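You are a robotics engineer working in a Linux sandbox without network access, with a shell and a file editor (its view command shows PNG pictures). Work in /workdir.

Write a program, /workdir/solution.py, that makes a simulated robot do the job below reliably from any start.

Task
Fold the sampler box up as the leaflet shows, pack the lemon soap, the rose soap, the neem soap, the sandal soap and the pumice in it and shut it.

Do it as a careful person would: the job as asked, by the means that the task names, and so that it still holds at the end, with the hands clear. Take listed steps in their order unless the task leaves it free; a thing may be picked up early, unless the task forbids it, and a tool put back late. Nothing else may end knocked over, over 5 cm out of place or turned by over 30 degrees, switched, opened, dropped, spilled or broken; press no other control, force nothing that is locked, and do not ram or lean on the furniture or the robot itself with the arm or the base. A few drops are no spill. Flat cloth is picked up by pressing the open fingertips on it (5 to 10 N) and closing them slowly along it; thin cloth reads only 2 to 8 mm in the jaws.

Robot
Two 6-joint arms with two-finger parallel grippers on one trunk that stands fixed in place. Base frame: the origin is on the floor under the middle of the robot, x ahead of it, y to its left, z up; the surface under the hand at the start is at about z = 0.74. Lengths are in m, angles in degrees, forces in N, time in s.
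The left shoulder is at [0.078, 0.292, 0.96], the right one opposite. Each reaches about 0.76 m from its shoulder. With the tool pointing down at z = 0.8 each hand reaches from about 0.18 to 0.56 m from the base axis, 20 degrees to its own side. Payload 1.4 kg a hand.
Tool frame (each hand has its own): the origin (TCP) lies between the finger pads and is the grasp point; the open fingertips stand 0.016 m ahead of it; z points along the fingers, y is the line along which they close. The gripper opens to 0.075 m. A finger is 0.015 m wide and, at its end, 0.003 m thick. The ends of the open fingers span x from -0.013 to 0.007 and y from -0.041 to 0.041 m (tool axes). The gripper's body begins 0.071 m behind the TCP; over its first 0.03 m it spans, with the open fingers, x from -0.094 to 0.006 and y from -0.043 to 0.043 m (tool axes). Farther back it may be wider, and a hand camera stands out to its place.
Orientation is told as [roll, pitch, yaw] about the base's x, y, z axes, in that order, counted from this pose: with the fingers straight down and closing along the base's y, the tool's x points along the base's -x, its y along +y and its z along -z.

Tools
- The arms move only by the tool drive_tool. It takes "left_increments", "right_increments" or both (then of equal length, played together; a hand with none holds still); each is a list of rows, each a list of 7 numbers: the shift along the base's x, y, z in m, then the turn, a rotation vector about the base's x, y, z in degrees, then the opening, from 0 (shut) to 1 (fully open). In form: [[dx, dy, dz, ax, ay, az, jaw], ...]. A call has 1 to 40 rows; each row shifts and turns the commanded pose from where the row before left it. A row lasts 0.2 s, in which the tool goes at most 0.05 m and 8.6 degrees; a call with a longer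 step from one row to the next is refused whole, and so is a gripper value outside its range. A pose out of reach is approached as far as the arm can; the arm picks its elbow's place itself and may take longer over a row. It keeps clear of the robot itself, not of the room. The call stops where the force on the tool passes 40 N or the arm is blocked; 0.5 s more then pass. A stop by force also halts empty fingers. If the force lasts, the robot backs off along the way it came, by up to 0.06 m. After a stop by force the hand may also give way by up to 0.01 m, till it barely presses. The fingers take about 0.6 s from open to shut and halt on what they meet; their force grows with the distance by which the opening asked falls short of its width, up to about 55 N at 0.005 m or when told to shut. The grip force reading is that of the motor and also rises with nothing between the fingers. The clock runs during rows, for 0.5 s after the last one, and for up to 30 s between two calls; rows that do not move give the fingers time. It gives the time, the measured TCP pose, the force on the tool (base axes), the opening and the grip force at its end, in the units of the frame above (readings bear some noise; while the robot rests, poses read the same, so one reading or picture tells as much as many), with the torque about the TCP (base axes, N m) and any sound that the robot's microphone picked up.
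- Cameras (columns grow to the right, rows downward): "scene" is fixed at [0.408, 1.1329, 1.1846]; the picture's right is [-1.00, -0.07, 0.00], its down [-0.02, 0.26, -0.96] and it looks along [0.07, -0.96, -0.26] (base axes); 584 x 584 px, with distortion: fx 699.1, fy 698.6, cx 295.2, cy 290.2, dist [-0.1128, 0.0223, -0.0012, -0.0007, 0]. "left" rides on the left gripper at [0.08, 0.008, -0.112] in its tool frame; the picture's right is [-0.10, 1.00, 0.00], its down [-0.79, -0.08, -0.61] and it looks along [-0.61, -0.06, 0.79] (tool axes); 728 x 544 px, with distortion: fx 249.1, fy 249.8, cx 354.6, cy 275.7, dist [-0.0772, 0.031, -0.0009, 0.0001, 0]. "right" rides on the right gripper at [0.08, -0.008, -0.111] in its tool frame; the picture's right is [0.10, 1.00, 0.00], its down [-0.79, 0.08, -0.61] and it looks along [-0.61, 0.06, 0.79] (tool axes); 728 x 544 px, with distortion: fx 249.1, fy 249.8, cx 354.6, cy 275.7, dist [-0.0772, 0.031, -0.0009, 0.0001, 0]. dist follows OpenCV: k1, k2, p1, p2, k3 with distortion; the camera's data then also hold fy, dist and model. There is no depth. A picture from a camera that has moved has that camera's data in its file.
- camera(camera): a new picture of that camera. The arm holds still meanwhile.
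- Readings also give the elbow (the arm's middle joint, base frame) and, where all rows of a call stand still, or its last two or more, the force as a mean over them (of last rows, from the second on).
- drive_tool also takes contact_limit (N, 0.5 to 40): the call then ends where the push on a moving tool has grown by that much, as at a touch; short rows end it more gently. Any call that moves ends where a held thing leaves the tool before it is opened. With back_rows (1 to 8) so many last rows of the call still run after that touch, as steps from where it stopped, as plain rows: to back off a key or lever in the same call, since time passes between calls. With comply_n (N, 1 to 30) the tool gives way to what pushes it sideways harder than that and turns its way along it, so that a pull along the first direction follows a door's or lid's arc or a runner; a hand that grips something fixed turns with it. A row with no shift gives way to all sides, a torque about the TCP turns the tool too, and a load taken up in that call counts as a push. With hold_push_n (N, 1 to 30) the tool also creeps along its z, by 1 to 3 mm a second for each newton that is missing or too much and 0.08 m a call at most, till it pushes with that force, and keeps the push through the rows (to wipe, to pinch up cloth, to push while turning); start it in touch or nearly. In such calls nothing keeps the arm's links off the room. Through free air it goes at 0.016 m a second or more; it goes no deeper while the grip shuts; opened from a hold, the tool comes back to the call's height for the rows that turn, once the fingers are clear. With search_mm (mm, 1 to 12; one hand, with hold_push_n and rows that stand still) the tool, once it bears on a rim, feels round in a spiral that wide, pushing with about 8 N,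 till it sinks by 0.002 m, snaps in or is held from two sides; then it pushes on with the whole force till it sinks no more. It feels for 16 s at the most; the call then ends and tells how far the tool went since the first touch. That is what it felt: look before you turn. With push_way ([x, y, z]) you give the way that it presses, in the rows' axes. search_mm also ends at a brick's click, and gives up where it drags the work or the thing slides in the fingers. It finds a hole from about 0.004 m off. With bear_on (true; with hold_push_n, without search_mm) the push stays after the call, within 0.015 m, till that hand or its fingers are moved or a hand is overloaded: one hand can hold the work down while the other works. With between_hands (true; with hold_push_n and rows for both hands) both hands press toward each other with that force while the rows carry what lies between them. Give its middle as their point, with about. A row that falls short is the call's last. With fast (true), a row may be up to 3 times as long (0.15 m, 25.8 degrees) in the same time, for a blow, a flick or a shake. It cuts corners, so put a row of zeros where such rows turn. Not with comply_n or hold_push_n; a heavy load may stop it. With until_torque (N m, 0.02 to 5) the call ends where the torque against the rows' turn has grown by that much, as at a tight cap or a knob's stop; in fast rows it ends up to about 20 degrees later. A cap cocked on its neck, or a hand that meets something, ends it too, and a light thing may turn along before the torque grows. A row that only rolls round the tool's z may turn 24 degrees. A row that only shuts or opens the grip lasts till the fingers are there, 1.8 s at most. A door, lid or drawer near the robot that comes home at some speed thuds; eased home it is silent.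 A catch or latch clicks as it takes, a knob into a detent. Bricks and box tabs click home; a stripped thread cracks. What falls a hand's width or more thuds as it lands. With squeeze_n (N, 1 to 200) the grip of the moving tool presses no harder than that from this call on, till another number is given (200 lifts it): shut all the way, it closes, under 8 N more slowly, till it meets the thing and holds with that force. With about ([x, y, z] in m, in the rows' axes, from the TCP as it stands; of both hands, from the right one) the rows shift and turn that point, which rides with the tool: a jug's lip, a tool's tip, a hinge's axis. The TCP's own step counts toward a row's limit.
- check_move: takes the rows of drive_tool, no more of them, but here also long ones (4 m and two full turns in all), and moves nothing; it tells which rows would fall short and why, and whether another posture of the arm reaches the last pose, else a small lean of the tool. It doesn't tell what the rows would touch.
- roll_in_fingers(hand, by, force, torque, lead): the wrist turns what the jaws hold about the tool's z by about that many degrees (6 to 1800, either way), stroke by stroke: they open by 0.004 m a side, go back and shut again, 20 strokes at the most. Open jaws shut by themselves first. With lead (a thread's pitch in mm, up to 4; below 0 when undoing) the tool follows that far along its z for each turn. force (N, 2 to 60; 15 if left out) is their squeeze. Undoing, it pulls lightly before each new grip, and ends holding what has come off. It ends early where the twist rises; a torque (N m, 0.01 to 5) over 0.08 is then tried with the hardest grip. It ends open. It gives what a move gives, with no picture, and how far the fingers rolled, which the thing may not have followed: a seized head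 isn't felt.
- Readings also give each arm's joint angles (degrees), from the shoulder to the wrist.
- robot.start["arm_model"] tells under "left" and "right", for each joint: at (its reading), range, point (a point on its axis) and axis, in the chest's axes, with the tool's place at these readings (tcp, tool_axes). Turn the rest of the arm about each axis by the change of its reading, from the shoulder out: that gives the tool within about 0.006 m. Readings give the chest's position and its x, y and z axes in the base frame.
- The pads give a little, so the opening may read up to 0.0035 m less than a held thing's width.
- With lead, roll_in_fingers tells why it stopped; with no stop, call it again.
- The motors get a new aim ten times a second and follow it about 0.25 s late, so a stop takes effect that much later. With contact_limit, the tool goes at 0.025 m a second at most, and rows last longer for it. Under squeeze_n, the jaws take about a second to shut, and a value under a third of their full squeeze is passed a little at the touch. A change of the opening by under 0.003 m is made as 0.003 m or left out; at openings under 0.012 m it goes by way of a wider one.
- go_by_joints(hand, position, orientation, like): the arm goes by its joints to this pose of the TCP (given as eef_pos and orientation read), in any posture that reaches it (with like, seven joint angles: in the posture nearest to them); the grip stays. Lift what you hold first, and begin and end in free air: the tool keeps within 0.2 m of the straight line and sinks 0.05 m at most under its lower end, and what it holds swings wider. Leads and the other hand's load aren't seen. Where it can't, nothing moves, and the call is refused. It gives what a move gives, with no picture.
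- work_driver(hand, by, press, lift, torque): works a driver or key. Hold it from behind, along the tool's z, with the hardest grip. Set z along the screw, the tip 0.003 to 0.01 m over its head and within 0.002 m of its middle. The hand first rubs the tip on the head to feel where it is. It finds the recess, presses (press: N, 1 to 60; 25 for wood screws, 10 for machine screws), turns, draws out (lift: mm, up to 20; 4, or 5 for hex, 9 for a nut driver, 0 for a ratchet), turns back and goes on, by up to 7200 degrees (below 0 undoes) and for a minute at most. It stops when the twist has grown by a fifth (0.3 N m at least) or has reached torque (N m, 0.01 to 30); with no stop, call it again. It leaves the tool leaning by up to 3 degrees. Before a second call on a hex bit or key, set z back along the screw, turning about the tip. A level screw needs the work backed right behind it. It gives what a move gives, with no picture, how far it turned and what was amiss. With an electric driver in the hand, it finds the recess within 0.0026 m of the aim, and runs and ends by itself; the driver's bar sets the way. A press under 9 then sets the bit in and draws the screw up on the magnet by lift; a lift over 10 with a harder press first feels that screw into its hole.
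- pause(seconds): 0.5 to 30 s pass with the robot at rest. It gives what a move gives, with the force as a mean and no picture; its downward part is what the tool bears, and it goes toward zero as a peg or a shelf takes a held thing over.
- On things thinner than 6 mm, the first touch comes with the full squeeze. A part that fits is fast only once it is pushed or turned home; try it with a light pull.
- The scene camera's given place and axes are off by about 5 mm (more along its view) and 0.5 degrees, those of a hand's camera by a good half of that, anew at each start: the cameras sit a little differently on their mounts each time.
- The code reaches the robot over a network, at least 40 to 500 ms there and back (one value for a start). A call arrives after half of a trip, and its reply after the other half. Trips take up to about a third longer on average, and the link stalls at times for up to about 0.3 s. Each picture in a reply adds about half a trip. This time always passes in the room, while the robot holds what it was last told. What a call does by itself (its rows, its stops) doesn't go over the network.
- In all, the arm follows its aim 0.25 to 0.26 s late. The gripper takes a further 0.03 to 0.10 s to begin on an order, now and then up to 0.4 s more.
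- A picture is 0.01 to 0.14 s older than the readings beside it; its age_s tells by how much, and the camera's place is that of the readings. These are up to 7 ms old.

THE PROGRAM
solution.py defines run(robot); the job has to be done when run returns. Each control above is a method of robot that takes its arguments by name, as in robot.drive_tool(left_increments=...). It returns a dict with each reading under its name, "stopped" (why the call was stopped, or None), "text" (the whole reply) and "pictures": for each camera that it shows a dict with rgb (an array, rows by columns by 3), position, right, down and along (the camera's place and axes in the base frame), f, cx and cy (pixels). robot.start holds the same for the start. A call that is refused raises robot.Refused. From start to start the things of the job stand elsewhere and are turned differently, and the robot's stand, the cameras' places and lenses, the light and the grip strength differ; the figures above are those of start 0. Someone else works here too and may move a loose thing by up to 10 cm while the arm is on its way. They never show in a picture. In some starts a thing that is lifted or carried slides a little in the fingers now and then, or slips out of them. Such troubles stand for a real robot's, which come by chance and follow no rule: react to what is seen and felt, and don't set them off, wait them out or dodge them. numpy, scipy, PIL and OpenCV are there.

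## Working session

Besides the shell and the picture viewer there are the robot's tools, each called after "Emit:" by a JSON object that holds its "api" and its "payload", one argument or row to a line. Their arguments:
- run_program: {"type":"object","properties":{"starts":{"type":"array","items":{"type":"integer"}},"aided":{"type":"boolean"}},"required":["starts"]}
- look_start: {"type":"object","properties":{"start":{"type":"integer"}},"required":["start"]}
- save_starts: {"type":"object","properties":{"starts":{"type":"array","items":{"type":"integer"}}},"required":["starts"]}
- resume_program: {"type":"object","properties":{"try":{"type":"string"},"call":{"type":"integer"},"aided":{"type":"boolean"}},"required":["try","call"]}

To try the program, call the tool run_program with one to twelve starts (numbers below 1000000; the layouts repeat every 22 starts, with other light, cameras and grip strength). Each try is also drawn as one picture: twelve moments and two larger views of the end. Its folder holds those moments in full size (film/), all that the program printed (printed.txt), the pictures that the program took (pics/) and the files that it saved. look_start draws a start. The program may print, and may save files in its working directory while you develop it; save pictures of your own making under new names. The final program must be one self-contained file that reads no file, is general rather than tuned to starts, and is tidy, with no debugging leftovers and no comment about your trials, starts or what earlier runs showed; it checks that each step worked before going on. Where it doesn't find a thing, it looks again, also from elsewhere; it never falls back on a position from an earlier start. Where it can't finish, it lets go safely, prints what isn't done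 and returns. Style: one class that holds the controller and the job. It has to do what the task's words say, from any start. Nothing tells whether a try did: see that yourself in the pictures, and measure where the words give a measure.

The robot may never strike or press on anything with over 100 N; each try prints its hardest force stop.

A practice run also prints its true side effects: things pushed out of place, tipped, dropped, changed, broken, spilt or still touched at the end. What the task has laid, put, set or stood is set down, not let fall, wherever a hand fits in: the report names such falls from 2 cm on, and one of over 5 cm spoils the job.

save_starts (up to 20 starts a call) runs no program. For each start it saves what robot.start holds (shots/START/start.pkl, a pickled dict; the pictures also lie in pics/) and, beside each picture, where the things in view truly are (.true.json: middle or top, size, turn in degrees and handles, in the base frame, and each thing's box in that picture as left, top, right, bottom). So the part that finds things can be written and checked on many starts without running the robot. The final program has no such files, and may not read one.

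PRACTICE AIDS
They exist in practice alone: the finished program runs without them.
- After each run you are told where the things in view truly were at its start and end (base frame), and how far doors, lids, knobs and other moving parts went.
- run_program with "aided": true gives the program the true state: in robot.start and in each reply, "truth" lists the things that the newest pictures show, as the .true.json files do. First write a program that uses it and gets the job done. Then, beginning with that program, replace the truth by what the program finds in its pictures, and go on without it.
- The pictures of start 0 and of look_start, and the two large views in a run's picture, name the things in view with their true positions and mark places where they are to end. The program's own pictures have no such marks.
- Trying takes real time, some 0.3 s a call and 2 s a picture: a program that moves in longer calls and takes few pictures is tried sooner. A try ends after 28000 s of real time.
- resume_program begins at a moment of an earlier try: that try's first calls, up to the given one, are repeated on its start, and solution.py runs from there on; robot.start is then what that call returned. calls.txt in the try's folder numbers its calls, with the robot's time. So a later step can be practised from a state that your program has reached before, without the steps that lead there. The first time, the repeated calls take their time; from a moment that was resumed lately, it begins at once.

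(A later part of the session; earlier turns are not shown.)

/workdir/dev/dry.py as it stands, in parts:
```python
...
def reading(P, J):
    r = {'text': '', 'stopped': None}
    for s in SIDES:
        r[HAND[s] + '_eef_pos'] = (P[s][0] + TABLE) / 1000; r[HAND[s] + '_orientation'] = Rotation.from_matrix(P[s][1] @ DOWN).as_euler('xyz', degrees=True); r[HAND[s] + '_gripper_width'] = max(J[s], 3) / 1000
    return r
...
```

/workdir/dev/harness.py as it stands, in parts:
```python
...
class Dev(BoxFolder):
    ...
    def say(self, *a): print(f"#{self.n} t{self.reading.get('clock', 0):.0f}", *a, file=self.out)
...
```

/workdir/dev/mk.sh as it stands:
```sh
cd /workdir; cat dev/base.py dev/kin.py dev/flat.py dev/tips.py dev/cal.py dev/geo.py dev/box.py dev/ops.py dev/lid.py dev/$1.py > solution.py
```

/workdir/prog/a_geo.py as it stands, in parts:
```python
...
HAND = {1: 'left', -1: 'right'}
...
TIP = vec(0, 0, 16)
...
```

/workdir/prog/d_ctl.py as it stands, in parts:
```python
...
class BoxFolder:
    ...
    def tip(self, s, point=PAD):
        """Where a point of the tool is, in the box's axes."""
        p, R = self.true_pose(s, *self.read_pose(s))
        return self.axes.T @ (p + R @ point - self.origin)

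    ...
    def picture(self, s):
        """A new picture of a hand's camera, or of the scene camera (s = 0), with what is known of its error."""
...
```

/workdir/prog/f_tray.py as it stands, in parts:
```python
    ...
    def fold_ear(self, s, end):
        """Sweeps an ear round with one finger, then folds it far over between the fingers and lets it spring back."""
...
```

```bash
cd /workdir && sed -n 33,95p prog/d_ctl.py && cat prog/g_lid.py
```

```text
def shifted(way, x=0, y=0, z=0):
    return way._replace(place=way.place + vec(x, y, z), push=None)


def backed(way, by):
    return shifted(way, *(-by * way.axes[:, 2]))


def on(frame, way):
    """A way point given in a frame of its own, in the box's axes."""
    origin, R = frame
    return way._replace(place=origin + R @ way.place, axes=R @ way.axes, push=None if way.push is None else R @ way.push)


def wing_grip(s, frame, fold=0, jaw=0, out=0, along=62, lean=50, upright_by=0, under=0):
    """The hand at a wing that is folded so far; out < -12 takes it over the crease, onto the lid itself."""
    R = Rx(s * fold)
    place = vec(along, s * 77, -under) + R @ (0, s * (12 + out), 0)
    return on(frame, Way(place, R @ Ry(90 - upright_by) @ sideways(s, lean), jaw))


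def flap_grip(s, frame, fold=0, jaw=0, out=0):
    R = Ry(90 - fold) @ sideways(s, 55)
    return on(frame, Way(119.2 * EX + Ry(-fold) @ (12, s * 48, 0) - out * R[:, 2], R, jaw))


class BoxFolder:
    """Keeps one joint estimate of the box's pose and folds and of the arms' and cameras' errors, and works by it."""

    def __init__(self, robot):
        self.robot, self.reading = robot, robot.start
        self.goal = {s: Goal(*self.read_pose(s), min(75, self.width(s))) for s in SIDES}
        self.state = np.r_[400, np.zeros(59)]
        self.spread = np.diag(np.r_[np.ones(6), np.full(14, 0.5), 5, 5, 5, 0.5, 0.5, 0.5, np.ones(34)] ** 2)
        self.visited = {s: SimpleNamespace(q=[], columns=[], whiten=None) for s in SIDES}
        self.mounts, self.recent = {s: [] for s in SIDES}, []
        self.origin, self.axes = vec(400, 0, 0), np.eye(3)
        self.soaps, self.packed, self.held, self.laid_aside = {}, {}, {}, []
        self.near_edge = self.left_edge = self.clutter = self.work_y = None
        self.far, self.clicks, self.locked = 1, 0, False

    # ------------------------------------------------------------ readings and estimates

    def call(self, tool, **arguments):
        reply = getattr(self.robot, tool)(**arguments)
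        if tool != 'camera':
            self.reading = reply
        self.clicks += reply['text'].partition('heard:')[2].count('click')
        return reply

    def read_pose(self, s):
        R = Rotation.from_euler('xyz', self.reading[HAND[s] + '_orientation'], degrees=True).as_matrix()
        return np.array(self.reading[HAND[s] + '_eef_pos']) * 1000 - TABLE, R @ DOWN

    def width(self, s):
        return self.reading[HAND[s] + '_gripper_width'] * 1000

    def error_map(self, s, q):
        """The matrix that gives a tool's pose error from the state, and the share of it that no picture has told."""
        M = np.zeros((6, len(self.state)))
        M[:, CAMERA_MODES[s]] = error_modes(s, q)
    # ------------------------------------------------------------ the lid

    def lid(self):
        """The lid's crease and axes, in the box's axes, as they are estimated."""
        k = FOLDS.index('lid')
        R, origin = [a[k] for a in panel_frames(self.state)]
        return self.axes.T @ (origin + R @ PANELS[k].crease - self.origin), self.axes.T @ R

    def expect_lid(self, back, lid, sigma, tipped=0):
        """The tray and the lid have been put this way."""
        self.state[:3] = self.origin + self.axes @ (FRONT_EDGE - Ry(-tipped) @ FRONT_EDGE)
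        self.doubt(4, 2, 1.5)
        self.state[2], self.state[4] = (FRONT_EDGE - Ry(-tipped) @ FRONT_EDGE)[2], -tipped
        self.expect('back', back, sigma)
        self.expect('lid', lid, sigma)

    def take_lid(self, s):
        """Tips the tray so that this hand can pinch the lid, and stands the lid upright."""
        back, lid = self.angle('back'), self.angle('lid')
        by_flap = self.angle('wing', s) > 15
        tipped = np.clip(90 - back - lid, 0, 45) if by_flap or back + lid < 45 else 0
        tipping = self.grip_side(-s, 'lid', 0, 17)
        self.move({-s: [tipping(a, (0, 0, -1)) for a in np.linspace(0, tipped, 5)]})
        self.expect_lid(back, lid, 3, tipped)

        def grip(frame, jaw=0, out=0, **more):
            if by_flap:
                return flap_grip(s, frame, self.angle('flap'), jaw, out)
            return wing_grip(s, frame, 0, jaw, out - 32, 52, 55, **more)

        self.approach(s, grip(self.lid(), 60, 85, upright_by=20, under=10))
        self.move({s: [grip(self.lid(), 60, upright_by=20, under=10)]})
        back, lid, tipped = self.angle('back'), self.angle('lid'), -self.state[4]
        self.expect('back', 50, 20)
        self.expect('lid', 20, 10)
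        if back < 20:
            self.move({s: [grip(lid_frame(back + 10, lid, tipped), 25, upright_by=10)]})
        self.pinch(s, grip(lid_frame(max(back, 20), lid, tipped)))
        self.move({s: [grip(lid_frame(b, lid, tipped)) for b in np.linspace(max(back, 20), 48, 4)]}, step=12)
        self.unpinch(-s)
        self.travel(-s, Way(vec(-20, -s * 200, 150), sideways(-s, 45, -10), 45))
        self.move({s: [grip(lid_frame(48 + 42 * t, lid, tipped * (1 - t))) for t in np.linspace(0, 1, 6)]})
        self.move({s: [grip(lid_frame(90, a)) for a in np.linspace(lid, 32, 4)]})
        self.pause(3)
        self.move({s: [grip(lid_frame(80, 32)), grip(lid_frame(62, 28))]}, step=15)
        self.expect_lid(59, 30, 3)

    def fold_wing(self, s):
        """Turns a wing in between the fingers, then presses it flat to the lid and lets it spring back to upright."""
        start = self.angle('wing', s)
        if start < 45:
            self.approach(s, wing_grip(s, self.lid(), start, 45, 60))
            frame = self.lid()
            self.expect(('wing', s), 60, 25)
            self.move({s: [wing_grip(s, frame, start, 45)]})
            self.pinch(s, wing_grip(s, frame, start))
            self.move({s: [wing_grip(s, frame, a) for a in np.linspace(start, 105, 9)]})
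            self.pause(3)
            self.move({s: [wing_grip(s, frame, 85), wing_grip(s, frame, 62)]}, swing=4)
            self.move({s: [wing_grip(s, frame, *row) for row in ((62, 30), (62, 30), (62, 30, 45), (30, 30, 70))]})
            self.expect_lid(self.angle('back'), self.angle('lid'), 3)

        def finger(v, n, jaw, force=(0, 0)):
            R = Ry(90) @ sideways(s, 60)
            return on(frame, Way(vec(62, s * v, n), R, jaw, vec(-5, np.sign(R[2, 1]) * jaw / 2, 16),
                                 vec(0, s * force[0], force[1])))

        def face(a, jaw=55, force=0, over=0):
            c, n = cs(a)
            return finger(77 + 28 * c + 1.5 * n, 28 * n + (over - 1.5) * c, jaw, (-force * n, force * c))

        frame = self.lid()
        self.approach(s, finger(135, 22, 55))
        frame = self.lid()
        self.expect(('wing', s), 101, 20)
        self.move({s: [finger(99, 22, 55)]})
        self.move({s: [face(62, 55, 2, 6), face(75, 55, 2, 8), face(90, 55, 2), face(105, 55, 3), face(120, 50, 3),
                       finger(55, 22, 42, (-3, 0)), finger(46, 20, 36, (-2, 0))]}, step=6)
        self.move({s: [finger(46, 14, 22), finger(46, 4, 0)]}, step=4, squeeze_n=200)
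        self.pause(4)
        self.move({s: [finger(48, 14, 19), finger(50, 20, 35), face(125, 45)]}, step=4)
        self.move({s: [face(a, 50) for a in (115, 105, 95, 85)]}, step=3)
        self.move({s: [finger(100, 28, 55), finger(140, 28, 55)]})
        self.expect_lid(self.angle('back'), self.angle('lid'), 3)
        self.look(s)

    def hand_over(self, s):
        """This hand takes the lid by its flap, and the other lets go."""
        self.approach(s, flap_grip(s, self.lid(), 0, 40, 65))
        frame = self.lid()
        self.move({s: [flap_grip(s, frame, 0, 40)]})
        self.pinch(s, flap_grip(s, frame))
        self.move({-s: [wing_grip(-s, frame, 0, jaw, out, 52, 55) for jaw, out in ((30, -32), (30, -32), (30, 55))]})
        self.expect_lid(self.angle('back'), self.angle('lid'), 3)

    def fold_flap(self, s):
        """Turns the flap in between the fingers while the other hand backs the lid, and lets the lid lean back."""
        def frame(t):
            return lid_frame(back + (38 - back) * t, lid + (22 - lid) * t)

        def backing(t, force=0, up=34, v=55, off=1.5):
            R = Ry(90) @ sideways(-s, 57)
            return on(frame(t), Way(vec(up, -s * v, -off), R, 55, vec(-5, -np.sign(R[2, 1]) * 27.5, 16), force * EZ))

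        back, lid, start = self.angle('back'), self.angle('lid'), self.angle('flap')
        self.travel(-s, backing(0, 0, 45, 135, 8))
        self.move({-s: [backing(0, 0, 40, 110, 8), backing(0, off=8)]})
        self.expect('flap', 57, 20)
        steps = np.linspace(0, 1, 9)[1:]
        self.move({s: [flap_grip(s, frame(t), start + (104 - start) * t) for t in steps],
                   -s: [backing(t, 1.2) for t in steps]})
        self.pause(3)
        self.move({s: [flap_grip(s, frame(1), 85), flap_grip(s, frame(1), 64)], -s: [backing(1)]}, swing=4)
        self.move({s: [flap_grip(s, frame(1), 64, 30, out) for out in (0, 0, 60)]})
        self.move({-s: [backing(1, off=8), backing(1, 0, 55, 135, 8)]})
        self.expect_lid(38, 20, 6)

    def fold_lid(self):
        """Stands the back wall up, then folds the wings and the flap in; one hand holds the lid all the while."""
        near, far = -self.far, self.far
        if self.wing_in(near):
            self.take_lid(near)
        else:
            self.take_lid(far)
            self.repeat(lambda: self.wing_in(near), lambda: self.fold_wing(near))
            self.hand_over(near)
        self.repeat(lambda: self.wing_in(far), lambda: self.fold_wing(far))
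        self.fold_flap(near)
        self.inspect(far)

    def shut_lid(self):
        """One hand brings the lid over by its flap and steers that inside; the other holds the lid, then the box."""
        s, tips = self.far, finger_points(0, length=0)

        def pushing(R, place, normal, force, off):
            lead = foremost(tips @ R.T, normal) * (1, 0, 1)
            return Way(place - (1.5 + off) * normal - lead, R, 0, TIP, force * normal)

        def on_flap(back, lid, flap, force=0, off=0):
            crease, L = lid_frame(back, lid)
            F = L @ Ry(-flap)
            return pushing(sideways(s, 45, -12), crease + L @ (119.2, s * 12, 0) + 28 * F[:, 0], F[:, 2], force, off)

        def on_lid(lid, force=0, off=0):
            crease, L = lid_frame(89, lid)
            return pushing(sideways(-s, 58, -3), crease + L @ (42, -s * 55, 0), L[:, 2], force, off)

        def fork(lid, flap, inward=0, down=0, up=0, front=None):
            crease, L = lid_frame(89, lid)
            rear = crease + L @ (78, 0, -1.5)
            front = crease + L @ (119.2 * EX + Ry(-flap) @ (27, 0, -1.5)) if front is None else vec(front, 0, 55)
            span = rear - front
            R = sideways(s, 45, -math.degrees(math.atan2(span[2], span[0])))
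            return Way((front + rear) / 2 + (0, s * 25, up), R, min(75, np.linalg.norm(span)), vec(4, 0, 16),
                       (inward, 0, -down))

        def stop(u, z=38, force=0):
            return Way(vec(u, s * 15, z), sideways(-s, 42, 18), 0, TIP, (-force, 0, 0))

        self.park(-s)
        back, lid, flap = self.angle('back'), self.angle('lid'), self.angle('flap')
        self.approach(s, shifted(on_flap(back, lid, flap, off=12), 0, s * 100, 20))
        back, lid, flap = self.angle('back'), self.angle('lid'), self.angle('flap')
        self.move({s: [on_flap(back, lid, flap, off=10)]})
        self.move({s: [on_flap(back + (89 - back) * t, lid + (47 - lid) * t, flap + 9 * min(1, 3 * t),
                               1.1 * min(1, 3 * t)) for t in np.linspace(0, 1, 9)]}, step=12)
        self.expect_lid(90, 45, 3)
        self.approach(-s, shifted(on_lid(46, off=12), 20, -s * 100, 20))
        self.move({-s: [on_lid(46, off=12), on_lid(47, 0.5)]}, step=20)
        self.servo({-s: [on_lid(54, 2.3), on_lid(61, 2.4)]}, step=8)
        self.move({s: [on_flap(89, 47, 65, off=10), fork(63, 56, up=30)]})
        self.expect_lid(90, 59, 3)
        self.look(s)
        self.move({s: [fork(63, 56, up=8)]})
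        self.move({s: [fork(63, 56, -0.5, 1)]}, step=4)
        self.move({-s: [on_lid(61, off=12), stop(100, 85), stop(88)]})
        self.move({-s: [stop(72, force=0.5)]}, step=6)
        self.expect('lid', 88, 18)
        self.expect('back', 88, 10)
        self.expect('flap', 85, 15)
        self.servo({s: [fork(63, 68, 0.2, 1), fork(64, 80, 1, 1), fork(64, 92, 2, 1), fork(65, 105, 3.2, 1)],
                    -s: [stop(71, force=force) for force in (0.8, 1.4, 2.3, 3.3)]}, step=4)
        self.move({s: [fork(69, 105, 3.2, 1.5), fork(73, 103, 3.2, 1.5), fork(78, 0, 3.2, 3, front=-54)],
                   -s: [stop(71, force=3.3)]}, step=3)
        self.move({s: [fork(80, 0, 1.5, 3.5, front=-58), fork(82, 0, 0, 3.5, front=-63)],
                   -s: [stop(71, force=1.5)]}, step=1.5)
        self.move({s: [fork(86, 0, 0, 3, front=-69), fork(90, 0, 0, 4, front=-73)]}, step=3)
        self.pause(4)
        self.move({-s: [stop(74), stop(90)]}, step=5)
        self.move({s: [fork(90, 0, front=-74), fork(90, 0, up=15, front=-74)]}, step=3)
        self.rise(s, 70)
        self.rise(-s, 90)
        self.doubt(5, 3)
        self.inspect(s)
```

```bash
cd /workdir && cat dev/harness.py dev/s.sh dev/l.sh dev/x2.py dev/x4.py mk.sh
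```

```text
# ================================================================ development harness
import pickle, time, sys, glob, traceback, os
AB = ['', 'F', 'T', 'I', 'B', 'L', 'P', 'sl', 'fl', 'bl', 'wl', 'sr', 'fr', 'br', 'wr']
TN = {'front wall': 'front', 'wall top': 'top', 'inner wall': 'inner', 'back wall': 'back', 'lid': 'lid', 'lid flap': 'flap'}
for _s in SIDES: TN.update({f'{HAND[_s]} side': ('side', _s), f'{HAND[_s]} front ear': ('ear', _s, -1), f'{HAND[_s]} back ear': ('ear', _s, 1), f'{HAND[_s]} lid wing': ('wing', _s)})
class Stop(BaseException): pass
import types; sys.modules['sol'] = types.ModuleType('sol'); sys.modules['sol'].Goal = Goal; sys.modules['sol'].Way = Way; Goal.__module__ = Way.__module__ = 'sol'
class Dev(BoxFolder):
    def __init__(self, robot):
        super().__init__(robot); self.n = 0; self.T = {}; self.tb = None; self.ts = {}; self.np = 0; self.fresh = set(); self.note(robot.start)
        if RESUME:
            self.__dict__.update(pickle.load(open(glob.glob(f'/workdir/runs/{RESUME[0]}*')[0] + f'/ck/{RESUME[1]}.pkl', 'rb'))); self.np = self.j = 0
        self.out = open('log.txt', 'w', buffering=1); os.makedirs('ck', exist_ok=True); os.makedirs('lk', exist_ok=True)
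    def say(self, *a): print(f"#{self.n} t{self.reading.get('clock', 0):.0f}", *a, file=self.out)
    def note(self, r):
        self.fresh = set()
        for t in r.get('truth') or []:
            n = t['name'].replace('sampler box ', '')
            if n in TN: self.T[AB[FOLDS.index(TN[n])]] = t['now']; self.fresh.add(AB[FOLDS.index(TN[n])])
            elif n == 'sampler box': self.tb = t
            elif n in SOAPS: self.ts[n] = t
    def truth(self, est=False):
        s = ''
        if self.tb:
            c = np.array(self.tb['centre'][:2]) * 1000; h = wrap(self.tb['yaw'] + 90)
            s = f"[{c[0]:.0f},{c[1]:.0f},{h:.0f}" + (f" t{self.tb['tilt']}" if self.tb.get('tilt') else '') + (f" e{self.state[0] - c[0]:+.0f},{self.state[1] - c[1]:+.0f},{wrap(self.state[5] - h):+.1f}" if est else '') + ']'
        for k, a in enumerate(AB):
            if not a: continue
            t, e, sg = self.T.get(a, 0), self.state[5 + k], math.sqrt(self.spread[5 + k, 5 + k])
            if getattr(self, 'locked', 0) and a not in 'B L P wl wr'.split(): continue
            if est and (abs(t) > 1.5 or abs(e) > 1.5): s += f" {a}{t:.0f}{'' if a in self.fresh else '~'}" + (f"({e:.0f}{'?' * (sg > 4.01)})" if abs(e - t) > 3 or sg > 4.01 else '')
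            elif abs(t) > 1.5 and a in self.fresh: s += f" {a}{t:.0f}"
        return s
    def where(self):
        f = sys._getframe(2); w = []
        while f:
            if f.f_code.co_name not in ('call', 'move', 'run', 'achieve', 'logged', 'placed', 'experiment', 'travel', 'rise', 'work', '<lambda>', '<listcomp>', '<module>', 'look', 'picture', 'pause') and f.f_code.co_filename == run.__code__.co_filename: w.append(f'{f.f_code.co_name}:{f.f_lineno - f.f_code.co_firstlineno}')
            f = f.f_back
        return '<'.join(w[:2])
    def call(self, tool, **a):
        r = super().call(tool, **a); self.n += 1; self.note(r)
        extra = ' | '.join(l for l in r['text'].split('\n') if l and not l.startswith(('left_', 'right_', 'chest', 'clock', 'left joints', 'right joints', 'truth')))
        if tool == 'camera': self.np += 1; self.pic = r['pictures'][a['camera']]
        else:
            hs = [s for s in SIDES if HAND[s] + '_increments' in a]; F = lambda v: ','.join('%.0f' % x for x in v)
            self.say(self.where(), *[f"{HAND[s][0]}@{F(self.tip(s))} w{self.width(s):.1f} F{F(self.axes.T @ r[HAND[s] + '_wrist_force'])}" for s in hs], self.truth(), '!' + extra[:260] if extra or r['stopped'] else '')
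        return r
    def picture(self, s):
        snap = pickle.dumps({k: v for k, v in self.__dict__.items() if k in ('state', 'spread', 'visited', 'mounts', 'origin', 'axes', 'soaps', 'held', 'T', 'tb', 'ts', 'goal')})
        v = super().picture(s); self.lastview = v
        pickle.dump(dict(s=s, snap=snap, read={k: x for k, x in self.reading.items() if k not in ('pictures', 'truth')}, pic={k: x for k, x in self.pic.items() if k != 'rgb'}, T=self.T, tb=self.tb, ts=self.ts, where=self.where(), png=cv2.imencode('.png', np.asarray(self.pic['rgb'])[..., ::-1])[1]), open(f'lk/{self.n:04d}.pkl', 'wb'))
        return v
    def look(self, s):
        t0 = time.process_time(); v = super().look(s); w = self.lastview.fit
        self.say(self.where(), 'LOOK', HAND.get(s, 'scene'), 'ok' if v else 'LOST', f'{w.hits.sum():.0f}/{w.shown.sum():.0f} s{w.surprise:.0f} {time.process_time() - t0:.1f}s', self.truth(True)); return v
    def achieve(self, what, done, act, tries=4):
        self.k = getattr(self, 'k', 0); self.j = getattr(self, 'j', 0) + 1
        if self.j <= self.k: return
        if what.startswith(getattr(experiment, 'stop', '@')): raise Stop
        def logged():
            self.check(); self.say('=====', what, self.truth(True))
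            try: act()
            except Exception as e: self.say('TROUBLE', repr(e)); self.troubles = getattr(self, 'troubles', 0) + 1; raise
        super().achieve(what, done, logged, min(tries, getattr(experiment, 'tries', 99)) if tries == 4 else tries); self.k = self.j
    def spot(self, s, name):
        o = super().spot(s, name); t = self.ts.get(name); w = self.lastview.fit
        self.say(self.where(), 'SPOT', name, f'box {w.hits.sum():.0f}/{w.shown.sum():.0f}', o and f'm{o.match:.2f} {o.place[:2].round()} {o.yaw:.0f} h{o.size[2]:.0f}', t and f"true {np.round(np.array(t['centre']) * 1000 - TABLE)} {wrap(t['yaw'], 180):.0f}", self.packed.get(name, ''), self.truth(True)); return o
    def map_table(self, views):
        super().map_table(views); self.say('MAP', f'near {self.near_edge:.0f} left {self.left_edge:.0f} y {self.work_y}', [self.stage_x(k, self.work_y) for k in ('walls', 'front', 'lid')], self.in_the_way(self.work_y), len(self.soaps))
    def check(self):
        pickle.dump({k: ({a: b for a, b in v.items() if a != 'pictures'} if k == 'reading' else v) for k, v in self.__dict__.items() if k not in ('robot', 'out', 'pic', 'lastview', 'j', 'recent')}, open(f'ck/{self.n}.pkl', 'wb'))
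def run(robot):
    D = Dev(robot)
    try: experiment(D)
    except Stop: pass
    except Exception: D.say('EXC', traceback.format_exc()); print(traceback.format_exc()[-300:])
    D.check(); D.say('END', D.truth(True))
#!/bin/sh
# s.sh RUN [start] : step summary of a run
for d in /workdir/runs/$1_start${2:-*}; do echo "== $d"; grep -E '=====|TROUBLE|MAP|LOST|END|EXC|leant|heard|stopped' $d/log.txt | sed 's/np.float64//g; s/stops so far[^|]*//' | cut -c1-${W:-170}; done
#!/bin/sh
# l.sh RUN START FROM TO : log lines by call number
awk -v a=$3 -v b=$4 '{n=substr($1,2)+0; if (n>=a && n<=b) print}' /workdir/runs/$1_start$2/log.txt | sed 's/np.float64//g; s/stops so far[^|]*//; s/<place_blank:[0-9]*//; s/<raise_side:[0-9]*//;s/<fold_ear:[0-9]*//; s/<fold_lid:[0-9]*//; s/ t[0-9]* / /' | grep -v "${X:-@@@}" | cut -c1-${W:-170}
def experiment(D):
    D.work()
experiment.tries = 2
experiment.stop = 'fold the lid'
def experiment(D):
    experiment.stop = 'fold the left'
    try: D.work()
    except Stop: pass
    D.place_blank()
    def pry(s, brace, down, kind, lean, N, press, step, turn):
        jaw, pt = {'pad': (75, vec(-2, s * 37.5, 16)), 'back': (0, vec(-2, -s * 2.5, 16))}[kind]
        at = lambda v, z, n=0, up=0, a=0: Way(vec(-30, s * v, z), upright(s * (lean + turn * a)), jaw, pt, (0, -s * n, up))
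        D.approach(s, at(139, 30))
        D.move({s: [at(136, 20), at(136, 5)]})
        D.move({s: [at(134, -1), at(130.5, -1, 2, -press), at(130.5, -1, N, -press)], -s: [brace(0, down), brace(0, down), brace(0.7 * N * s, down)]}, step=3)
        k = 'sl' if s > 0 else 'sr'; F = lambda: np.round(D.axes.T @ D.reading[HAND[s] + "_wrist_force"])[1:]
        out = f'z{D.tip(s, pt)[2]:.1f} F{F()}'
        for a in (4, 8, 12, 16, 20, 24, 28, 33):
            D.move({s: [at(81.5 + 49 * cs(a)[0] + 1.5 * cs(a)[1], 49 * cs(a)[1], N, 0, a)]}, step=step)
            t = D.T.get(k); out += f' | {t} {D.tip(s, pt)[2] - 49 * cs(t)[1]:.1f} {F()[0]:.0f}'
            if t < 2 and a > 6: break
        D.say('RESULT', kind, lean, N, out)
        D.move({s: [at(125, 28, 0, 0, a), at(140, 20), at(140, 40)], -s: [brace(0, down)]}, step=6); D.doubt(2, 1); D.expect(('side', s), 8, 10); D.say('REST', D.T.get(k))
    try:
        brace = D.hold_down(-1, -30, 28, 35); pry(1, brace, 22, 'pad', 4, 13, 7, 1.5, 0); D.unhold(-1, brace)
        brace = D.hold_down(1, -30, 28, 35); pry(-1, brace, 24, 'back', 0, 16, 7, 1.5, 0); D.unhold(1, brace)
    except RuntimeError as e: D.say('ERR', e)
#!/bin/sh
# mk.sh            -> final solution.py
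# mk.sh FILE [run call] -> development build with dev/FILE.py as the experiment
cd /workdir; cat prog/[a-y]_*.py > solution.py
if [ -n "$1" ]; then cat dev/harness.py dev/$1.py >> solution.py
  if [ -n "$2" ]; then echo "RESUME = ('$2', $3)" >> solution.py; else echo "RESUME = None" >> solution.py; fi
fi
python3 -m py_compile solution.py
```

```bash
cd /workdir && W=190 dev/l.sh 083 10 30 62; echo; W=190 dev/l.sh 083 7 208 237
```

```text
#30 approach:2<drag_blank:19 r@-3,-100,73 w0.0 F-0,0,-0 [379,16,-13] 
#31 approach:4<drag_blank:19 LOOK right ok 183/199 s1 0.1s [379,16,-13 e-4,+3,+0.6]
#32 drag_blank:20 l@1,98,13 w0.0 F-1,1,0 r@-1,-100,14 w0.0 F-1,-1,0 [379,16,-13] 
#33 drag_blank:21 l@-1,104,2 w0.0 F-1,1,8 r@-1,-105,0 w0.0 F1,-2,7 [379,16,-13] 
#34 drag_blank:22 l@-32,99,3 w0.0 F1,-2,4 r@4,-103,0 w0.0 F2,-3,11 [368,16,-5] 
#35 drag_blank:23 l@-39,99,73 w0.0 F-1,0,-0 r@1,-96,74 w0.0 F1,1,-0 [368,16,-5] 
#36 place_blank:12 LOOK right ok 171/180 s5 0.1s [368,16,-5 e-4,+3,+0.4]
#37 park:4<hold_down:3 l@-107,276,135 w75.0 F1,0,-0 [368,16,-5] 
#38 approach:2<hold_down:4 r@-31,-23,85 w0.0 F0,1,-0 [368,16,-5] 
#39 approach:4<hold_down:4 LOOK right ok 186/190 s6 0.1s [368,16,-5 e-5,+3,+0.6]
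#40 hold_down:5 r@-29,-23,8 w0.0 F-1,0,-0 [368,16,-5] 
#41 hold_down:11 r@-33,-26,3 w0.0 F0,-3,20 [368,16,-5] 
#42 approach:2 l@-32,103,39 w75.0 F-1,1,-0 [368,16,-5] 
#43 approach:4 LOOK left ok 122/124 s2 0.1s [368,16,-5 e-6,+3,+0.6]
#44 raise_side:28 l@-32,100,9 w75.0 F1,-1,0 [368,16,-5] 
#45 raise_side:29 l@-32,90,4 w75.0 F-1,10,5 r@-32,-24,4 w0.0 F-0,-8,20 [368,16,-5] 
#46 follow:1 l@-28,67,36 w56.7 F0,1,0 r@-32,-24,4 w0.0 F-0,-7,19 [368,16,-5] sl7 
#46 TROUBLE RuntimeError('the finger slid off the edge')
#47 unpinch:3<let_go:10 l@-30,81,89 w68.7 F-0,-1,-2 [368,16,-5] sl7 
#48 unpinch:3<let_go:10 r@-32,-56,48 w12.0 F1,1,-0 [368,16,-5] sl7 
#49 park:4<inspect:3 r@-62,-290,132 w74.7 F1,-1,-0 [368,16,-5] sl7 
#50 inspect:4 l@-2,31,111 w74.7 F-2,-0,-1 [368,16,-5] sl7 
#51 inspect:5 LOOK left ok 182/203 s2 0.3s [368,16,-5 e-6,+3,+0.6] sl7(5?) fl0(-15?) bl0(-15?)
#52 park:4<inspect:3 l@-107,278,136 w74.7 F2,-1,1 [368,16,-5] sl7 
#53 inspect:4 r@-0,-31,109 w74.7 F-1,-2,-0 [368,16,-5] sl7 
#54 inspect:5 LOOK right ok 250/265 s5 0.3s [368,16,-5 e-4,+3,+0.5] sl7 fl0
#54 ===== fold the left side up [368,16,-5 e-4,+3,+0.5] sl7 fl0
#55 approach:2<hold_down:4 r@-30,-25,85 w0.0 F1,3,1 [368,16,-5] sl7 
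#56 approach:4<hold_down:4 LOOK right ok 191/197 s7 0.1s [368,16,-5 e-4,+2,+0.5] sl7
#57 hold_down:5 r@-30,-24,8 w0.0 F1,1,1 [368,16,-5] sl7 
#58 hold_down:11 r@-34,-27,3 w0.0 F-2,-4,23 [368,16,-5] sl7 
#59 approach:2 l@44,144,42 w0.0 F-2,0,0 [368,16,-5] sl7 
#60 approach:4 LOOK left ok 113/115 s1 0.1s [368,16,-5 e-3,+3,+0.7] sl7
#61 raise_side:35 l@44,141,3 w0.0 F-1,-1,0 [368,17,-5] sl7 
#62 raise_side:37 l@44,130,3 w0.0 F1,1,-0 r@-34,-29,3 w0.0 F-2,-2,22 [368,17,-5] sl7 

#208 park:4<inspect:3 r@-82,-279,136 w75.0 F2,0,-0 [356,-80,2] sl84 fl93 bl93 sr92 fr-32 br89 
#209 inspect:4 l@-52,29,109 w74.2 F-1,0,-0 [356,-80,2] sl84 fl93 bl93 sr92 fr-32 br89 
#210 inspect:5 LOOK left ok 245/255 s2 0.2s [356,-80,2 e+6,+6,+0.8] sl84 fl93 bl93 sr92 fr-32 br89
#210 ===== fold a right ear in [356,-80,2 e+6,+6,+0.8] sl84 fl93 bl93 sr92 fr-32 br89
#211 approach:2<hold_down:4 l@139,53,86 w0.0 F-2,1,-0 [356,-80,2] sl84 fl93 bl93 br89 
#212 approach:4<hold_down:4 LOOK left ok 253/256 s3 0.2s [356,-80,2 e+6,+6,+0.7] sl84 fl93 bl93 sr92~ fr-32~ br89
#213 hold_down:5 l@140,53,8 w0.0 F-1,1,1 [356,-80,2] sl84 bl93 sr92 br89 
#214 hold_down:11 l@137,55,2 w0.0 F-2,2,18 [356,-80,2] sl84 bl93 sr92 br89 
#215 approach:2 r@-78,-133,71 w0.0 F1,0,1 [356,-80,2] sl84 bl93 sr92 fr-32 br89 
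#216 approach:4 LOOK right ok 262/271 s1 0.1s [356,-80,2 e+6,+6,+0.8] sl84 fl93~ bl93 sr92 fr-32 br89
#217 fold_ear:26 r@-78,-123,16 w0.0 F0,0,1 [356,-80,2] bl93 sr92 fr-32 
#218 fold_ear:27 r@-89,-83,38 w47.7 F-9,-4,2 [355,-63,-4] bl92 sr92 fr36 
#219 fold_ear:28 r@-76,-82,39 w28.3 F-11,-4,3 [362,-67,-2] bl92 sr92 fr21 
#220 fold_ear:30 r@-70,-82,38 w14.9 F-5,1,5 [365,-70,0] bl92 sr92 fr19 
#221 fold_ear:31 [365,-71,0] bl92 sr92 fr19 
#222 fold_ear:32 r@-80,-75,39 w49.5 F1,-7,12 [365,-55,-6] bl92 sr92 fr13 
#223 fold_ear:33 r@-61,-58,77 w50.2 F0,-1,-1 [364,-53,-7] bl92 sr92 fr15 br89 
#224 unhold:2 l@144,53,6 w0.0 F-2,1,1 [361,-54,-7] sl84 bl92 sr92 fr15 br89 
#225 unhold:3 l@141,101,85 w0.0 F-0,0,-1 [361,-54,-7] sl84 bl92 sr92 fr15 br89 
#226 park:4<inspect:3 l@-63,290,135 w75.0 F2,0,0 [361,-54,-7] sl84 fl93 sr92 fr15 br89 
#227 inspect:4 r@2,-28,110 w75.0 F-0,-1,-1 [361,-54,-7] sl84 fl93 bl92 sr92 fr15 br89 
#228 inspect:5 LOOK right ok 248/253 s51 0.2s [361,-54,-7 e+5,+4,+0.8] sl84 fl93 bl92 sr92(95) fr15(178) br89
#229 park:4<inspect:3 r@-42,-286,137 w75.0 F-0,-1,-1 [361,-54,-7] sl84 fl93 bl92 sr92 fr15 br89 
#230 inspect:4 l@-1,28,110 w75.0 F-2,2,-1 [361,-54,-7] sl84 fl93 bl92 sr92 fr15 br89 
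#231 inspect:5 LOOK left ok 257/282 s5 0.3s [361,-54,-7 e+5,+5,+0.9] sl84 fl93 bl92 sr92 fr15(177) br89
#232 park:4<inspect:3 l@-114,276,135 w75.0 F1,0,0 [361,-54,-7] sl84 fl93 bl92 sr92 fr15 br89 
#233 inspect:4 r@-50,-28,110 w75.0 F-0,-1,0 [361,-54,-7] sl84 fl93 bl92 sr92 fr15 br89 
#234 inspect:5 LOOK right ok 191/208 s2 0.1s [361,-54,-7 e+6,+5,+0.8] sl84 fl93 bl92 sr92 fr15(177) br89
#235 park:4<inspect:3 r@-43,-286,136 w75.0 F-0,-0,0 [361,-54,-7] sl84 fl93 bl92 sr92 fr15 br89 
#236 inspect:4 l@-51,29,109 w75.0 F-1,-0,1 [361,-54,-7] sl84 fl93 bl92 sr92 fr15 br89 
#237 inspect:5 LOOK left ok 217/250 s1 0.4s [361,-54,-7 e+6,+5,+0.8] sl84 fl93 bl92 sr92 fr15(177) br89
#237 ===== crease the front wall [361,-54,-7 e+6,+5,+0.8] sl84 fl93 bl92 sr92 fr15(177) br89
```

```bash
cd /workdir && cat dev/dry.py; for s in 7 10 12 21; do echo "== $s"; grep -E '=====' runs/083_start$s/log.txt | cut -c1-150; done
```

```text
"""offline rehearsal of the real program: reach and clearances. usage: dry.py x0 y0 [heading]"""
exec(open('/workdir/dev/off.py').read())
def reading(P, J):
    r = {'text': '', 'stopped': None}
    for s in SIDES:
        r[HAND[s] + '_eef_pos'] = (P[s][0] + TABLE) / 1000; r[HAND[s] + '_orientation'] = Rotation.from_matrix(P[s][1] @ DOWN).as_euler('xyz', degrees=True); r[HAND[s] + '_gripper_width'] = max(J[s], 3) / 1000
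    return r
class DryRobot:
    def __init__(r):
        r.P = {s: (vec(300, s * 200, 220), DOWN) for s in SIDES}; r.J = {s: 75 for s in SIDES}; r.start = reading(r.P, r.J); r.stats = {}; r.t = 0; r.low = []
    def pause(r, seconds): r.t += seconds; return reading(r.P, r.J)
    def drive_tool(r, left_increments=None, right_increments=None, **k):
        rows = {s: v for s, v in ((1, left_increments), (-1, right_increments)) if v}; f = sys._getframe(1); names = []
        while f: names.append((f.f_code.co_name, f.f_lineno, ','.join(str(f.f_locals[k]) for k in ('s', 'end') if k in f.f_locals and f.f_code.co_name in OPS))); f = f.f_back
        free = any(n == 'travel' for n, *_ in names); op = next((a for a in names if a[0] in OPS), ('?', 0, '')); S = r.stats.setdefault(op[0] + (f' {op[2]} {op[1] - OPS.get(op[0], 0)}' if FINE else ''), {})
        def worst(key, v, tag=''):
            if v < S.get(key, (1e9,))[0]: S[key] = (v, f"{op[1] - OPS.get(op[0], 0)}{'t' * free}{tag}")
        for i in range(len(next(iter(rows.values())))):
            r.t += 0.2
            for s in rows: w = np.array(rows[s][i]); r.P[s] = (r.P[s][0] + w[:3] * 1000, turn(w[3:6]) @ r.P[s][1]); r.J[s] = w[6] * 75
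            A = {}
            for s in SIDES:
                q, m = inverse(s, *r.P[s]); A[s] = arm_solids(s, q, *r.P[s], r.J[s])
                if s in rows:
                    worst('reach', m, HAND[s][0] + 'J%d' % (1 + np.minimum(q - JOINT_LOW, JOINT_HIGH - q).argmin())); worst('beam', clearance(A[s], [BEAM], 60), HAND[s][0]); p = np.vstack(A[s][10:]); worst('low', p[:, 2].min(), HAND[s][0])
                    p = np.vstack(A[s]); r.low += list(p[p[:, 2] < 45])
                    if free: worst('box', clearance(A[s], box_solids(r.B.state), 30), HAND[s][0])
            g = clearance(A[1], A[-1], 70); worst('arms', g, pair(A[1], A[-1]) if g < min(60, S.get('arms', (60,))[0]) else '')
        r.t += 0.6; return reading(r.P, r.J)
OPS = {n: getattr(BoxFolder, n).__code__.co_firstlineno for n in 'raise_side fold_ear crease_front lock_front take_lid fold_wing hand_over fold_flap shut_lid inspect'.split()}
_wl = within_limits
def within_limits(s, goal, point):
    g = _wl(s, goal, point); f = sys._getframe(1); names = []
    while f: names.append((f.f_code.co_name, f.f_lineno)); f = f.f_back
    op = next((a for a in names if a[0] in OPS), None)
    if op and not any(n in ('travel', 'unpinch', 'rise', 'unhold') for n, _ in names):
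        t = -np.linalg.norm(turn_of(g.R @ goal.R.T)); S = LAST[0].stats.setdefault(op[0] + (f' {s} {op[1] - OPS[op[0]]}' if FINE else ''), {})
        if t < S.get('tilt', (0,))[0]: S['tilt'] = (t, f'{op[1] - OPS[op[0]]}{HAND[s][0]}')
    return g
LAST = [None]
class Dry(BoxFolder):
    def look(self, s): self.spread = np.minimum(self.spread, 1); return True
    def folded(self, fold, least): return self.angle(fold) > least
    def pushing(self, s, goal, force, point=PAD): return super().pushing(s, goal, force if PUSH else None, point)
    def place_blank(self): pass
    def stage_x(self, stage, y): return self.state[0]
    def pinch(self, s, way): self.move({s: [way._replace(jaw=0)]})
    def move(self, paths, **k):
        self.last = {**getattr(self, 'last', {}), **{s: p[-1] for s, p in paths.items()}}; super().move(paths, **k)
    def tip(self, s, point=PAD): w = self.last[s]; return w.place + w.axes @ (point - w.point)
FINE = os.environ.get('FINE'); PUSH = os.environ.get('PUSH', '0') == '1'
PARTS = ['f'] * 10 + ['body', 'motor', 'boom', 'cam', 'J5', 'link', 'fore']
def pair(A, B): g, a, b = min((gap(x, y), a, b) for x, a in zip(A, PARTS) for y, b in zip(B, PARTS)); return f':{a}/{b}'
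def rehearse(x, y, h=0, far=None, only=None):
    R = LAST[0] = DryRobot(); B = R.B = Dry(R); B.state[[0, 1, 5]] = x, y, h; B.reframe(); B.near_edge = float(os.environ.get('EDGE', 200)); B.work_y = y; B.far = far or (1 if y < 0 else -1)
    def go(f, *a):
        try: f(*a)
        except RuntimeError as e: R.stats.setdefault(f.__name__, {})['ERR'] = (0, str(e))
    def put(**k):
        for n, v in k.items(): B.state[5 + AB.index(n)] = v
    if only in (None, 'tray'):
        for s in SIDES: go(B.raise_side, s)
        for s in SIDES:
            for e in SIDES: go(B.fold_ear, s, e)
    put(sl=90, sr=90, fl=90, fr=90, bl=90, br=90)
    if only in (None, 'front'): go(B.crease_front); go(B.lock_front)
    put(F=90, T=80, I=99)
    if only in (None, 'lid'): go(B.fold_lid)
    put(B=38, L=20, P=56, wl=101, wr=101)
    if only in (None, 'shut'): go(B.shut_lid)
    return R
def report(R):
    for op, S in R.stats.items():
        t = '  '.join(f'{k} {v:.0f}@{w}' for k, (v, w) in S.items() if v < dict(tilt=-1, reach=0, beam=30, low=40, arms=45, box=10, ERR=1)[k])
        if t: print(f'  {op:18s}', t)
if __name__ == '__main__':
    for a in sys.argv[1:]:
        t0 = time.time(); a = a.split(','); R = rehearse(*map(float, a[:3]), only=a[3] if len(a) > 3 else None); print(a, 'robot %.0f s, cpu %.0f s' % (R.t, time.time() - t0)); report(R)
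== 7
#0 t0 ===== find the box [395,-22,-13 e+5,+22,+13.0]
#27 t36 ===== fold the left side up [395,-22,-13 e+4,+7,+0.3]
#54 t104 ===== fold the left side up [360,-67,-3 e+5,+6,+1.1] sl6
#77 t169 ===== fold the right side up [360,-67,-3 e+5,+6,+0.9] sl91 fl-30 bl-30
#100 t221 ===== fold the right side up [360,-68,-3 e+5,+6,+1.1] F0 sl91 fl-30 bl-30 sr7 fr0
#127 t285 ===== fold a left ear in [360,-68,-3 e+5,+6,+1.2] sl91 fl-30 bl-30 sr92 fr-32 br-31~
#155 t344 ===== fold a left ear in [361,-68,-3 e+5,+5,+0.7] sl92 fl-30 bl93 sr92 fr-32 br-31
#182 t404 ===== fold a right ear in [356,-80,2 e+6,+6,+0.7] sl84 fl93 bl93 sr92 fr-32 br-31
#210 t466 ===== fold a right ear in [356,-80,2 e+6,+6,+0.8] sl84 fl93 bl93 sr92 fr-32 br89
#237 t526 ===== crease the front wall [361,-54,-7 e+6,+5,+0.8] sl84 fl93 bl92 sr92 fr15(177) br89
#256 t564 ===== crease the front wall [371,-63,-3 e+5,+5,+0.5] sl84 fl93 bl92 sr84 fr16(180?) br89
== 10
#0 t0 ===== find the box [379,16,-13 e+21,-16,+13.0]
#27 t33 ===== fold the left side up [379,16,-13 e-4,+3,+0.6]
#54 t95 ===== fold the left side up [368,16,-5 e-4,+3,+0.5] sl7 fl0
#72 t142 ===== fold the right side up [368,17,-5 e-3,+2,+0.2] sl88 fl-16 bl-16
#89 t178 ===== fold the right side up [368,17,-5 e-3,+2,+0.3] sl88 fl-16 bl-16 sr8
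#108 t227 ===== fold a left ear in [369,16,-5 e-5,+2,+0.7] sl88 fl-16 bl-16 sr91 fr-30 br-30
#126 t265 ===== fold a left ear in [369,17,-5 e-5,+0,+0.4] sl88 fl-16 bl91 sr91 fr-30 br-30
#145 t309 ===== fold a right ear in [365,7,-1 e-4,+2,+0.2] sl81 fl92 bl90 sr91 fr-30 br-30
#175 t369 ===== fold a right ear in [364,22,-1 e-4,+2,+0.7] sl81 fl92 bl90 sr91 fr-30 br89
#196 t414 ===== crease the front wall [361,32,-5 e-3,+1,+0.7] sl81 fl92 bl90 sr84 fr93 br89
#208 t444 ===== lock the front wall [401,27,0 e-2,+0,-0.0] F21 sl88(81) fl91 bl90 sr84 fr92 br89
== 12
#0 t0 ===== find the box [403,-18,-12 e-3,+18,+12.0]
#27 t40 ===== fold the left side up [403,-18,-12 e-2,+3,+0.3]
#54 t108 ===== fold the left side up [378,-47,-3 e-1,+3,-0.4] sl8 fl0(5)
#73 t159 ===== fold the right side up [378,-46,-4 e-1,+2,+0.4] sl89 fl-20 bl-20
#96 t214 ===== fold the right side up [378,-48,-4 e-1,+2,+0.6] F0 sl89 fl-20 bl-20 sr7 fr0(4)
#123 t281 ===== fold a left ear in [378,-48,-3 e-0,+1,-0.2] sl89 fl-20 bl-20 sr92 fr-33 br-30~
#145 t325 ===== fold a left ear in [371,-44,-1 e-0,+1,+0.4] F0 sl88 fl-20 bl-20 sr90 fr-33 br-30~
#173 t388 ===== fold a left ear in [371,-44,-1 e-0,+0,+0.3] F0 sl89 fl-20 bl92 sr90 fr-33 br-30
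#200 t450 ===== fold a right ear in [368,-53,3 e+1,+1,-0.3] sl82 fl92 bl92 sr90 fr-33 br-30
#228 t514 ===== fold a right ear in [368,-53,3 e+1,+2,+0.0] sl82 fl92 bl92 sr92 fr-33 br92
#255 t578 ===== crease the front wall [373,-25,-7 e+1,+1,+0.2] sl82 fl92 bl92 sr92 fr13(173) br92
#277 t630 ===== crease the front wall [385,-42,0 e+2,+1,+0.0] sl82 fl92 bl92 sr90 fr13(173) br91
== 21
#0 t0 ===== find the box [466,-124,-31 e-66,+124,+31.0]
#27 t37 ===== make room [466,-124,-31 e+3,-2,+0.0]
#39 t61 ===== make room [466,-124,-31 e+3,-2,+0.0]
#50 t78 ===== make room [466,-124,-31 e+3,-2,+0.0]
#61 t96 ===== fold the left side up [466,-124,-31 e+3,-2,+0.0]
#98 t180 ===== fold the left side up [390,-36,-2 e+4,-1,+0.6] sl7 fl0(6)
#117 t227 ===== fold the right side up [391,-35,-2 e+4,-2,+0.5] sl90 fl-24 bl-24
#134 t266 ===== fold the right side up [390,-37,-2 e+4,-2,+0.8] sl90 fl-24 bl-24 sr8 fr0 br0~
#152 t314 ===== fold a left ear in [390,-37,-2 e+4,-2,+0.9] sl90 fl-24 bl-24 sr91 fr-27 br-27
#170 t353 ===== fold a left ear in [391,-37,-2 e+3,-3,+0.2] sl90 fl-24 bl89 sr90 fr-27 br-27
#192 t404 ===== fold a left ear in [399,-61,6 e+3,-3,+0.3] sl90 fl18 bl89 sr90 fr-27 br-27
#220 t462 ===== fold a right ear in [379,-46,4 e+4,-4,-0.2] sl84 fl92 bl89 sr90 fr-27 br-27
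#239 t505 ===== fold a right ear in [376,-45,4 e+4,-2,+0.4] sl84 fl74(93) bl89 sr91 fr-27 br88
#258 t551 ===== crease the front wall [372,-36,0 e+4,-3,+0.6] sl84 fl75(93) bl89 sr84 fr92 br88
#270 t580 ===== lock the front wall [416,-32,-1 e+5,-2,+0.6] F13 sl84 fl75 bl89 sr91(85) fr91 br88
```

```bash
cd /workdir && cat > dev/x5.py <<'EOF'
def experiment(D):
    real = D.move
    def slow(paths, **k):
        if k.get('step') == 7:
            for s, path in paths.items():
                for way in path:
                    real({s: [way]}, **k); D.say('   want', np.round(way.place), 'got', np.round(D.tip(s, TIP)), 'F', np.round(D.axes.T @ D.reading[HAND[s] + '_wrist_force']), 'sr', D.T['sr'], 'fr', D.T['fr'])
                    if 30 < D.T['fr'] < 60: D.picture(s); D.picture(0)
            raise Stop
        real(paths, **k)
    D.move = slow; D.place_blank = lambda: None
    D.fold_ear(-1, -1)
EOF
sh mk.sh x5 083_start7 210 && echo ok
```

```text
ok
```

Emit:
{"api": "resume_program", "payload": {
  "try": "083_start7",
  "call": 210,
  "aided": true
}}

```text
start 7: the program crashed; ended at 499 s after 26 calls; force stops 0; side effects: sampler lid is still touched; sampler right front ear is still touched; picture: runs/084_start7/film.png
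truly, at the start (base frame, m): sampler box middle [0.395, -0.022, 0.741], turned -103.0 degrees; lemon soap middle [0.366, 0.201, 0.749], turned -100.0 degrees; sampler box inside top [0.397, -0.022, 0.743], turned -103.0 degrees; rose soap middle [0.594, -0.285, 0.749], turned -19.0 degrees; neem soap middle [0.275, 0.199, 0.749], turned -76.0 degrees; sandal soap middle [0.308, -0.264, 0.749], turned -116.0 degrees; pumice middle [0.59, 0.183, 0.749], turned -101.0 degrees; sampler box right front ear middle [0.283, -0.104, 0.741], turned to -0.0 degrees (shut 90.0, open 0.0); sampler box right side middle [0.371, -0.125, 0.741], turned to -0.0 degrees (shut 90.0, open 0.0); sampler box left front ear middle [0.332, 0.102, 0.741], turned to -0.0 degrees (shut 90.0, open 0.0); sampler box front wall middle [0.308, -0.001, 0.741], turned to -0.0 degrees (shut 90.0, open 0.0); sampler box left side middle [0.42, 0.082, 0.741], turned to -0.0 degrees (shut 90.0, open 0.0); sampler box wall top middle [0.281, 0.005, 0.741], turned to -0.0 degrees (shut 90.0, open 0.0); sampler box inner wall middle [0.254, 0.012, 0.741], turned to 0.0 degrees (shut 90.0, open 0.0); sampler box right back ear middle [0.457, -0.145, 0.741], turned to 0.0 degrees (shut 90.0, open 0.0); sampler box back wall middle [0.482, -0.042, 0.741], turned to -0.0 degrees (shut 90.0, open 0.0)
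truly, at the end (base frame, m): sampler box middle [0.354, -0.067, 0.747], turned -93.0 degrees; lemon soap middle [0.366, 0.201, 0.749], turned -100.0 degrees; sampler box inside top [0.356, -0.067, 0.748], turned -93.0 degrees; rose soap middle [0.594, -0.285, 0.749], turned -19.0 degrees; neem soap middle [0.275, 0.199, 0.749], turned -76.0 degrees; sandal soap middle [0.308, -0.264, 0.749], turned -116.0 degrees; pumice middle [0.59, 0.183, 0.749], turned -101.0 degrees; sampler box left lid wing middle [0.535, 0.019, 0.742], turned to 0.2 degrees (shut 90.0, open 0.0); sampler box right front ear middle [0.288, -0.116, 0.776], turned to 79.8 degrees (shut 90.0, open 0.0); sampler box lid middle [0.527, -0.076, 0.741], turned to 0.0 degrees (shut 90.0, open 0.0); sampler box left back ear middle [0.419, -0.014, 0.769], turned to 92.6 degrees (shut 90.0, open 0.0); sampler box back wall middle [0.443, -0.072, 0.741], turned to 4.6 degrees (shut 90.0, open 0.0); sampler box right side middle [0.352, -0.148, 0.771], turned to 92.1 degrees (shut 90.0, open 0.0); sampler box front wall middle [0.265, -0.063, 0.754], turned to -0.9 degrees (shut 90.0, open 0.0); sampler box wall top middle [0.238, -0.062, 0.756], turned to 0.4 degrees (shut 90.0, open 0.0); sampler box inner wall middle [0.21, -0.06, 0.758], turned to -0.0 degrees (shut 90.0, open 0.0)
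truly, parts that move: sampler box right front ear turns from 90 (shut) to 0 (open) degrees: -0 at the start, -59.5 to 79.8 on the way, 79.8 at the end; sampler box right side turns from 90 (shut) to 0 (open) degrees: -0 at the start, -0 to 154.9 on the way, 92.1 at the end; sampler box left front ear turns from 90 (shut) to 0 (open) degrees: -0 at the start, -58.5 to 157.4 on the way, 93.3 at the end; sampler box front wall turns from 90 (shut) to 0 (open) degrees: -0 at the start, -0.9 to 0.4 on the way, -0.9 at the end; sampler box left side turns from 90 (shut) to 0 (open) degrees: -0 at the start, -0 to 154.7 on the way, 84.1 at the end; sampler box wall top turns from 90 (shut) to 0 (open) degrees: -0 at the start, -0 to 0.4 on the way, 0.4 at the end; sampler box inner wall turns from 90 (shut) to 0 (open) degrees: 0 at the start, 0 to 0 on the way, -0 at the end; sampler box right back ear turns from 90 (shut) to 0 (open) degrees: 0 at the start, -57.5 to 152.6 on the way, 88.8 at the end
Traceback (most recent call last):
  File "solution.py", line 1912, in run
    D.check(); D.say('END', D.truth(True))
    ~~~~~~~^^
  File "solution.py", line 1906, in check
    pickle.dump({k: ({a: b for a, b in v.items() if a != 'pictures'} if k == 'reading' else v) for k, v in self.__dict__.items() if k not in ('robot', 'out', 'pic', 'lastview', 'j', 'recent')}, open(f'ck/{self.n}.pkl', 'wb'))
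    ~~~~~~~~~~~^^^^^^^^^^^^^^^^^^^^^^^^^^^^^^^^^^^^^^^^^^^^^^^^^^^^^^^^^^^^^^^^^^^^^^^^^^^^^^^^^^^^^^^^^^^^^^^^^^^^^^^^^^^^^^^^^^^^^^^^^^^^^^^^^^^^^^^^^^^^^^^^^^^^^^^^^^^^^^^^^^^^^^^^^^^^^^^^^^^^^^^^^^^^^^^^^^^^^^^^^^^^^^^^^^
AttributeError: Can't get local object 'experiment.<locals>.slow'
```

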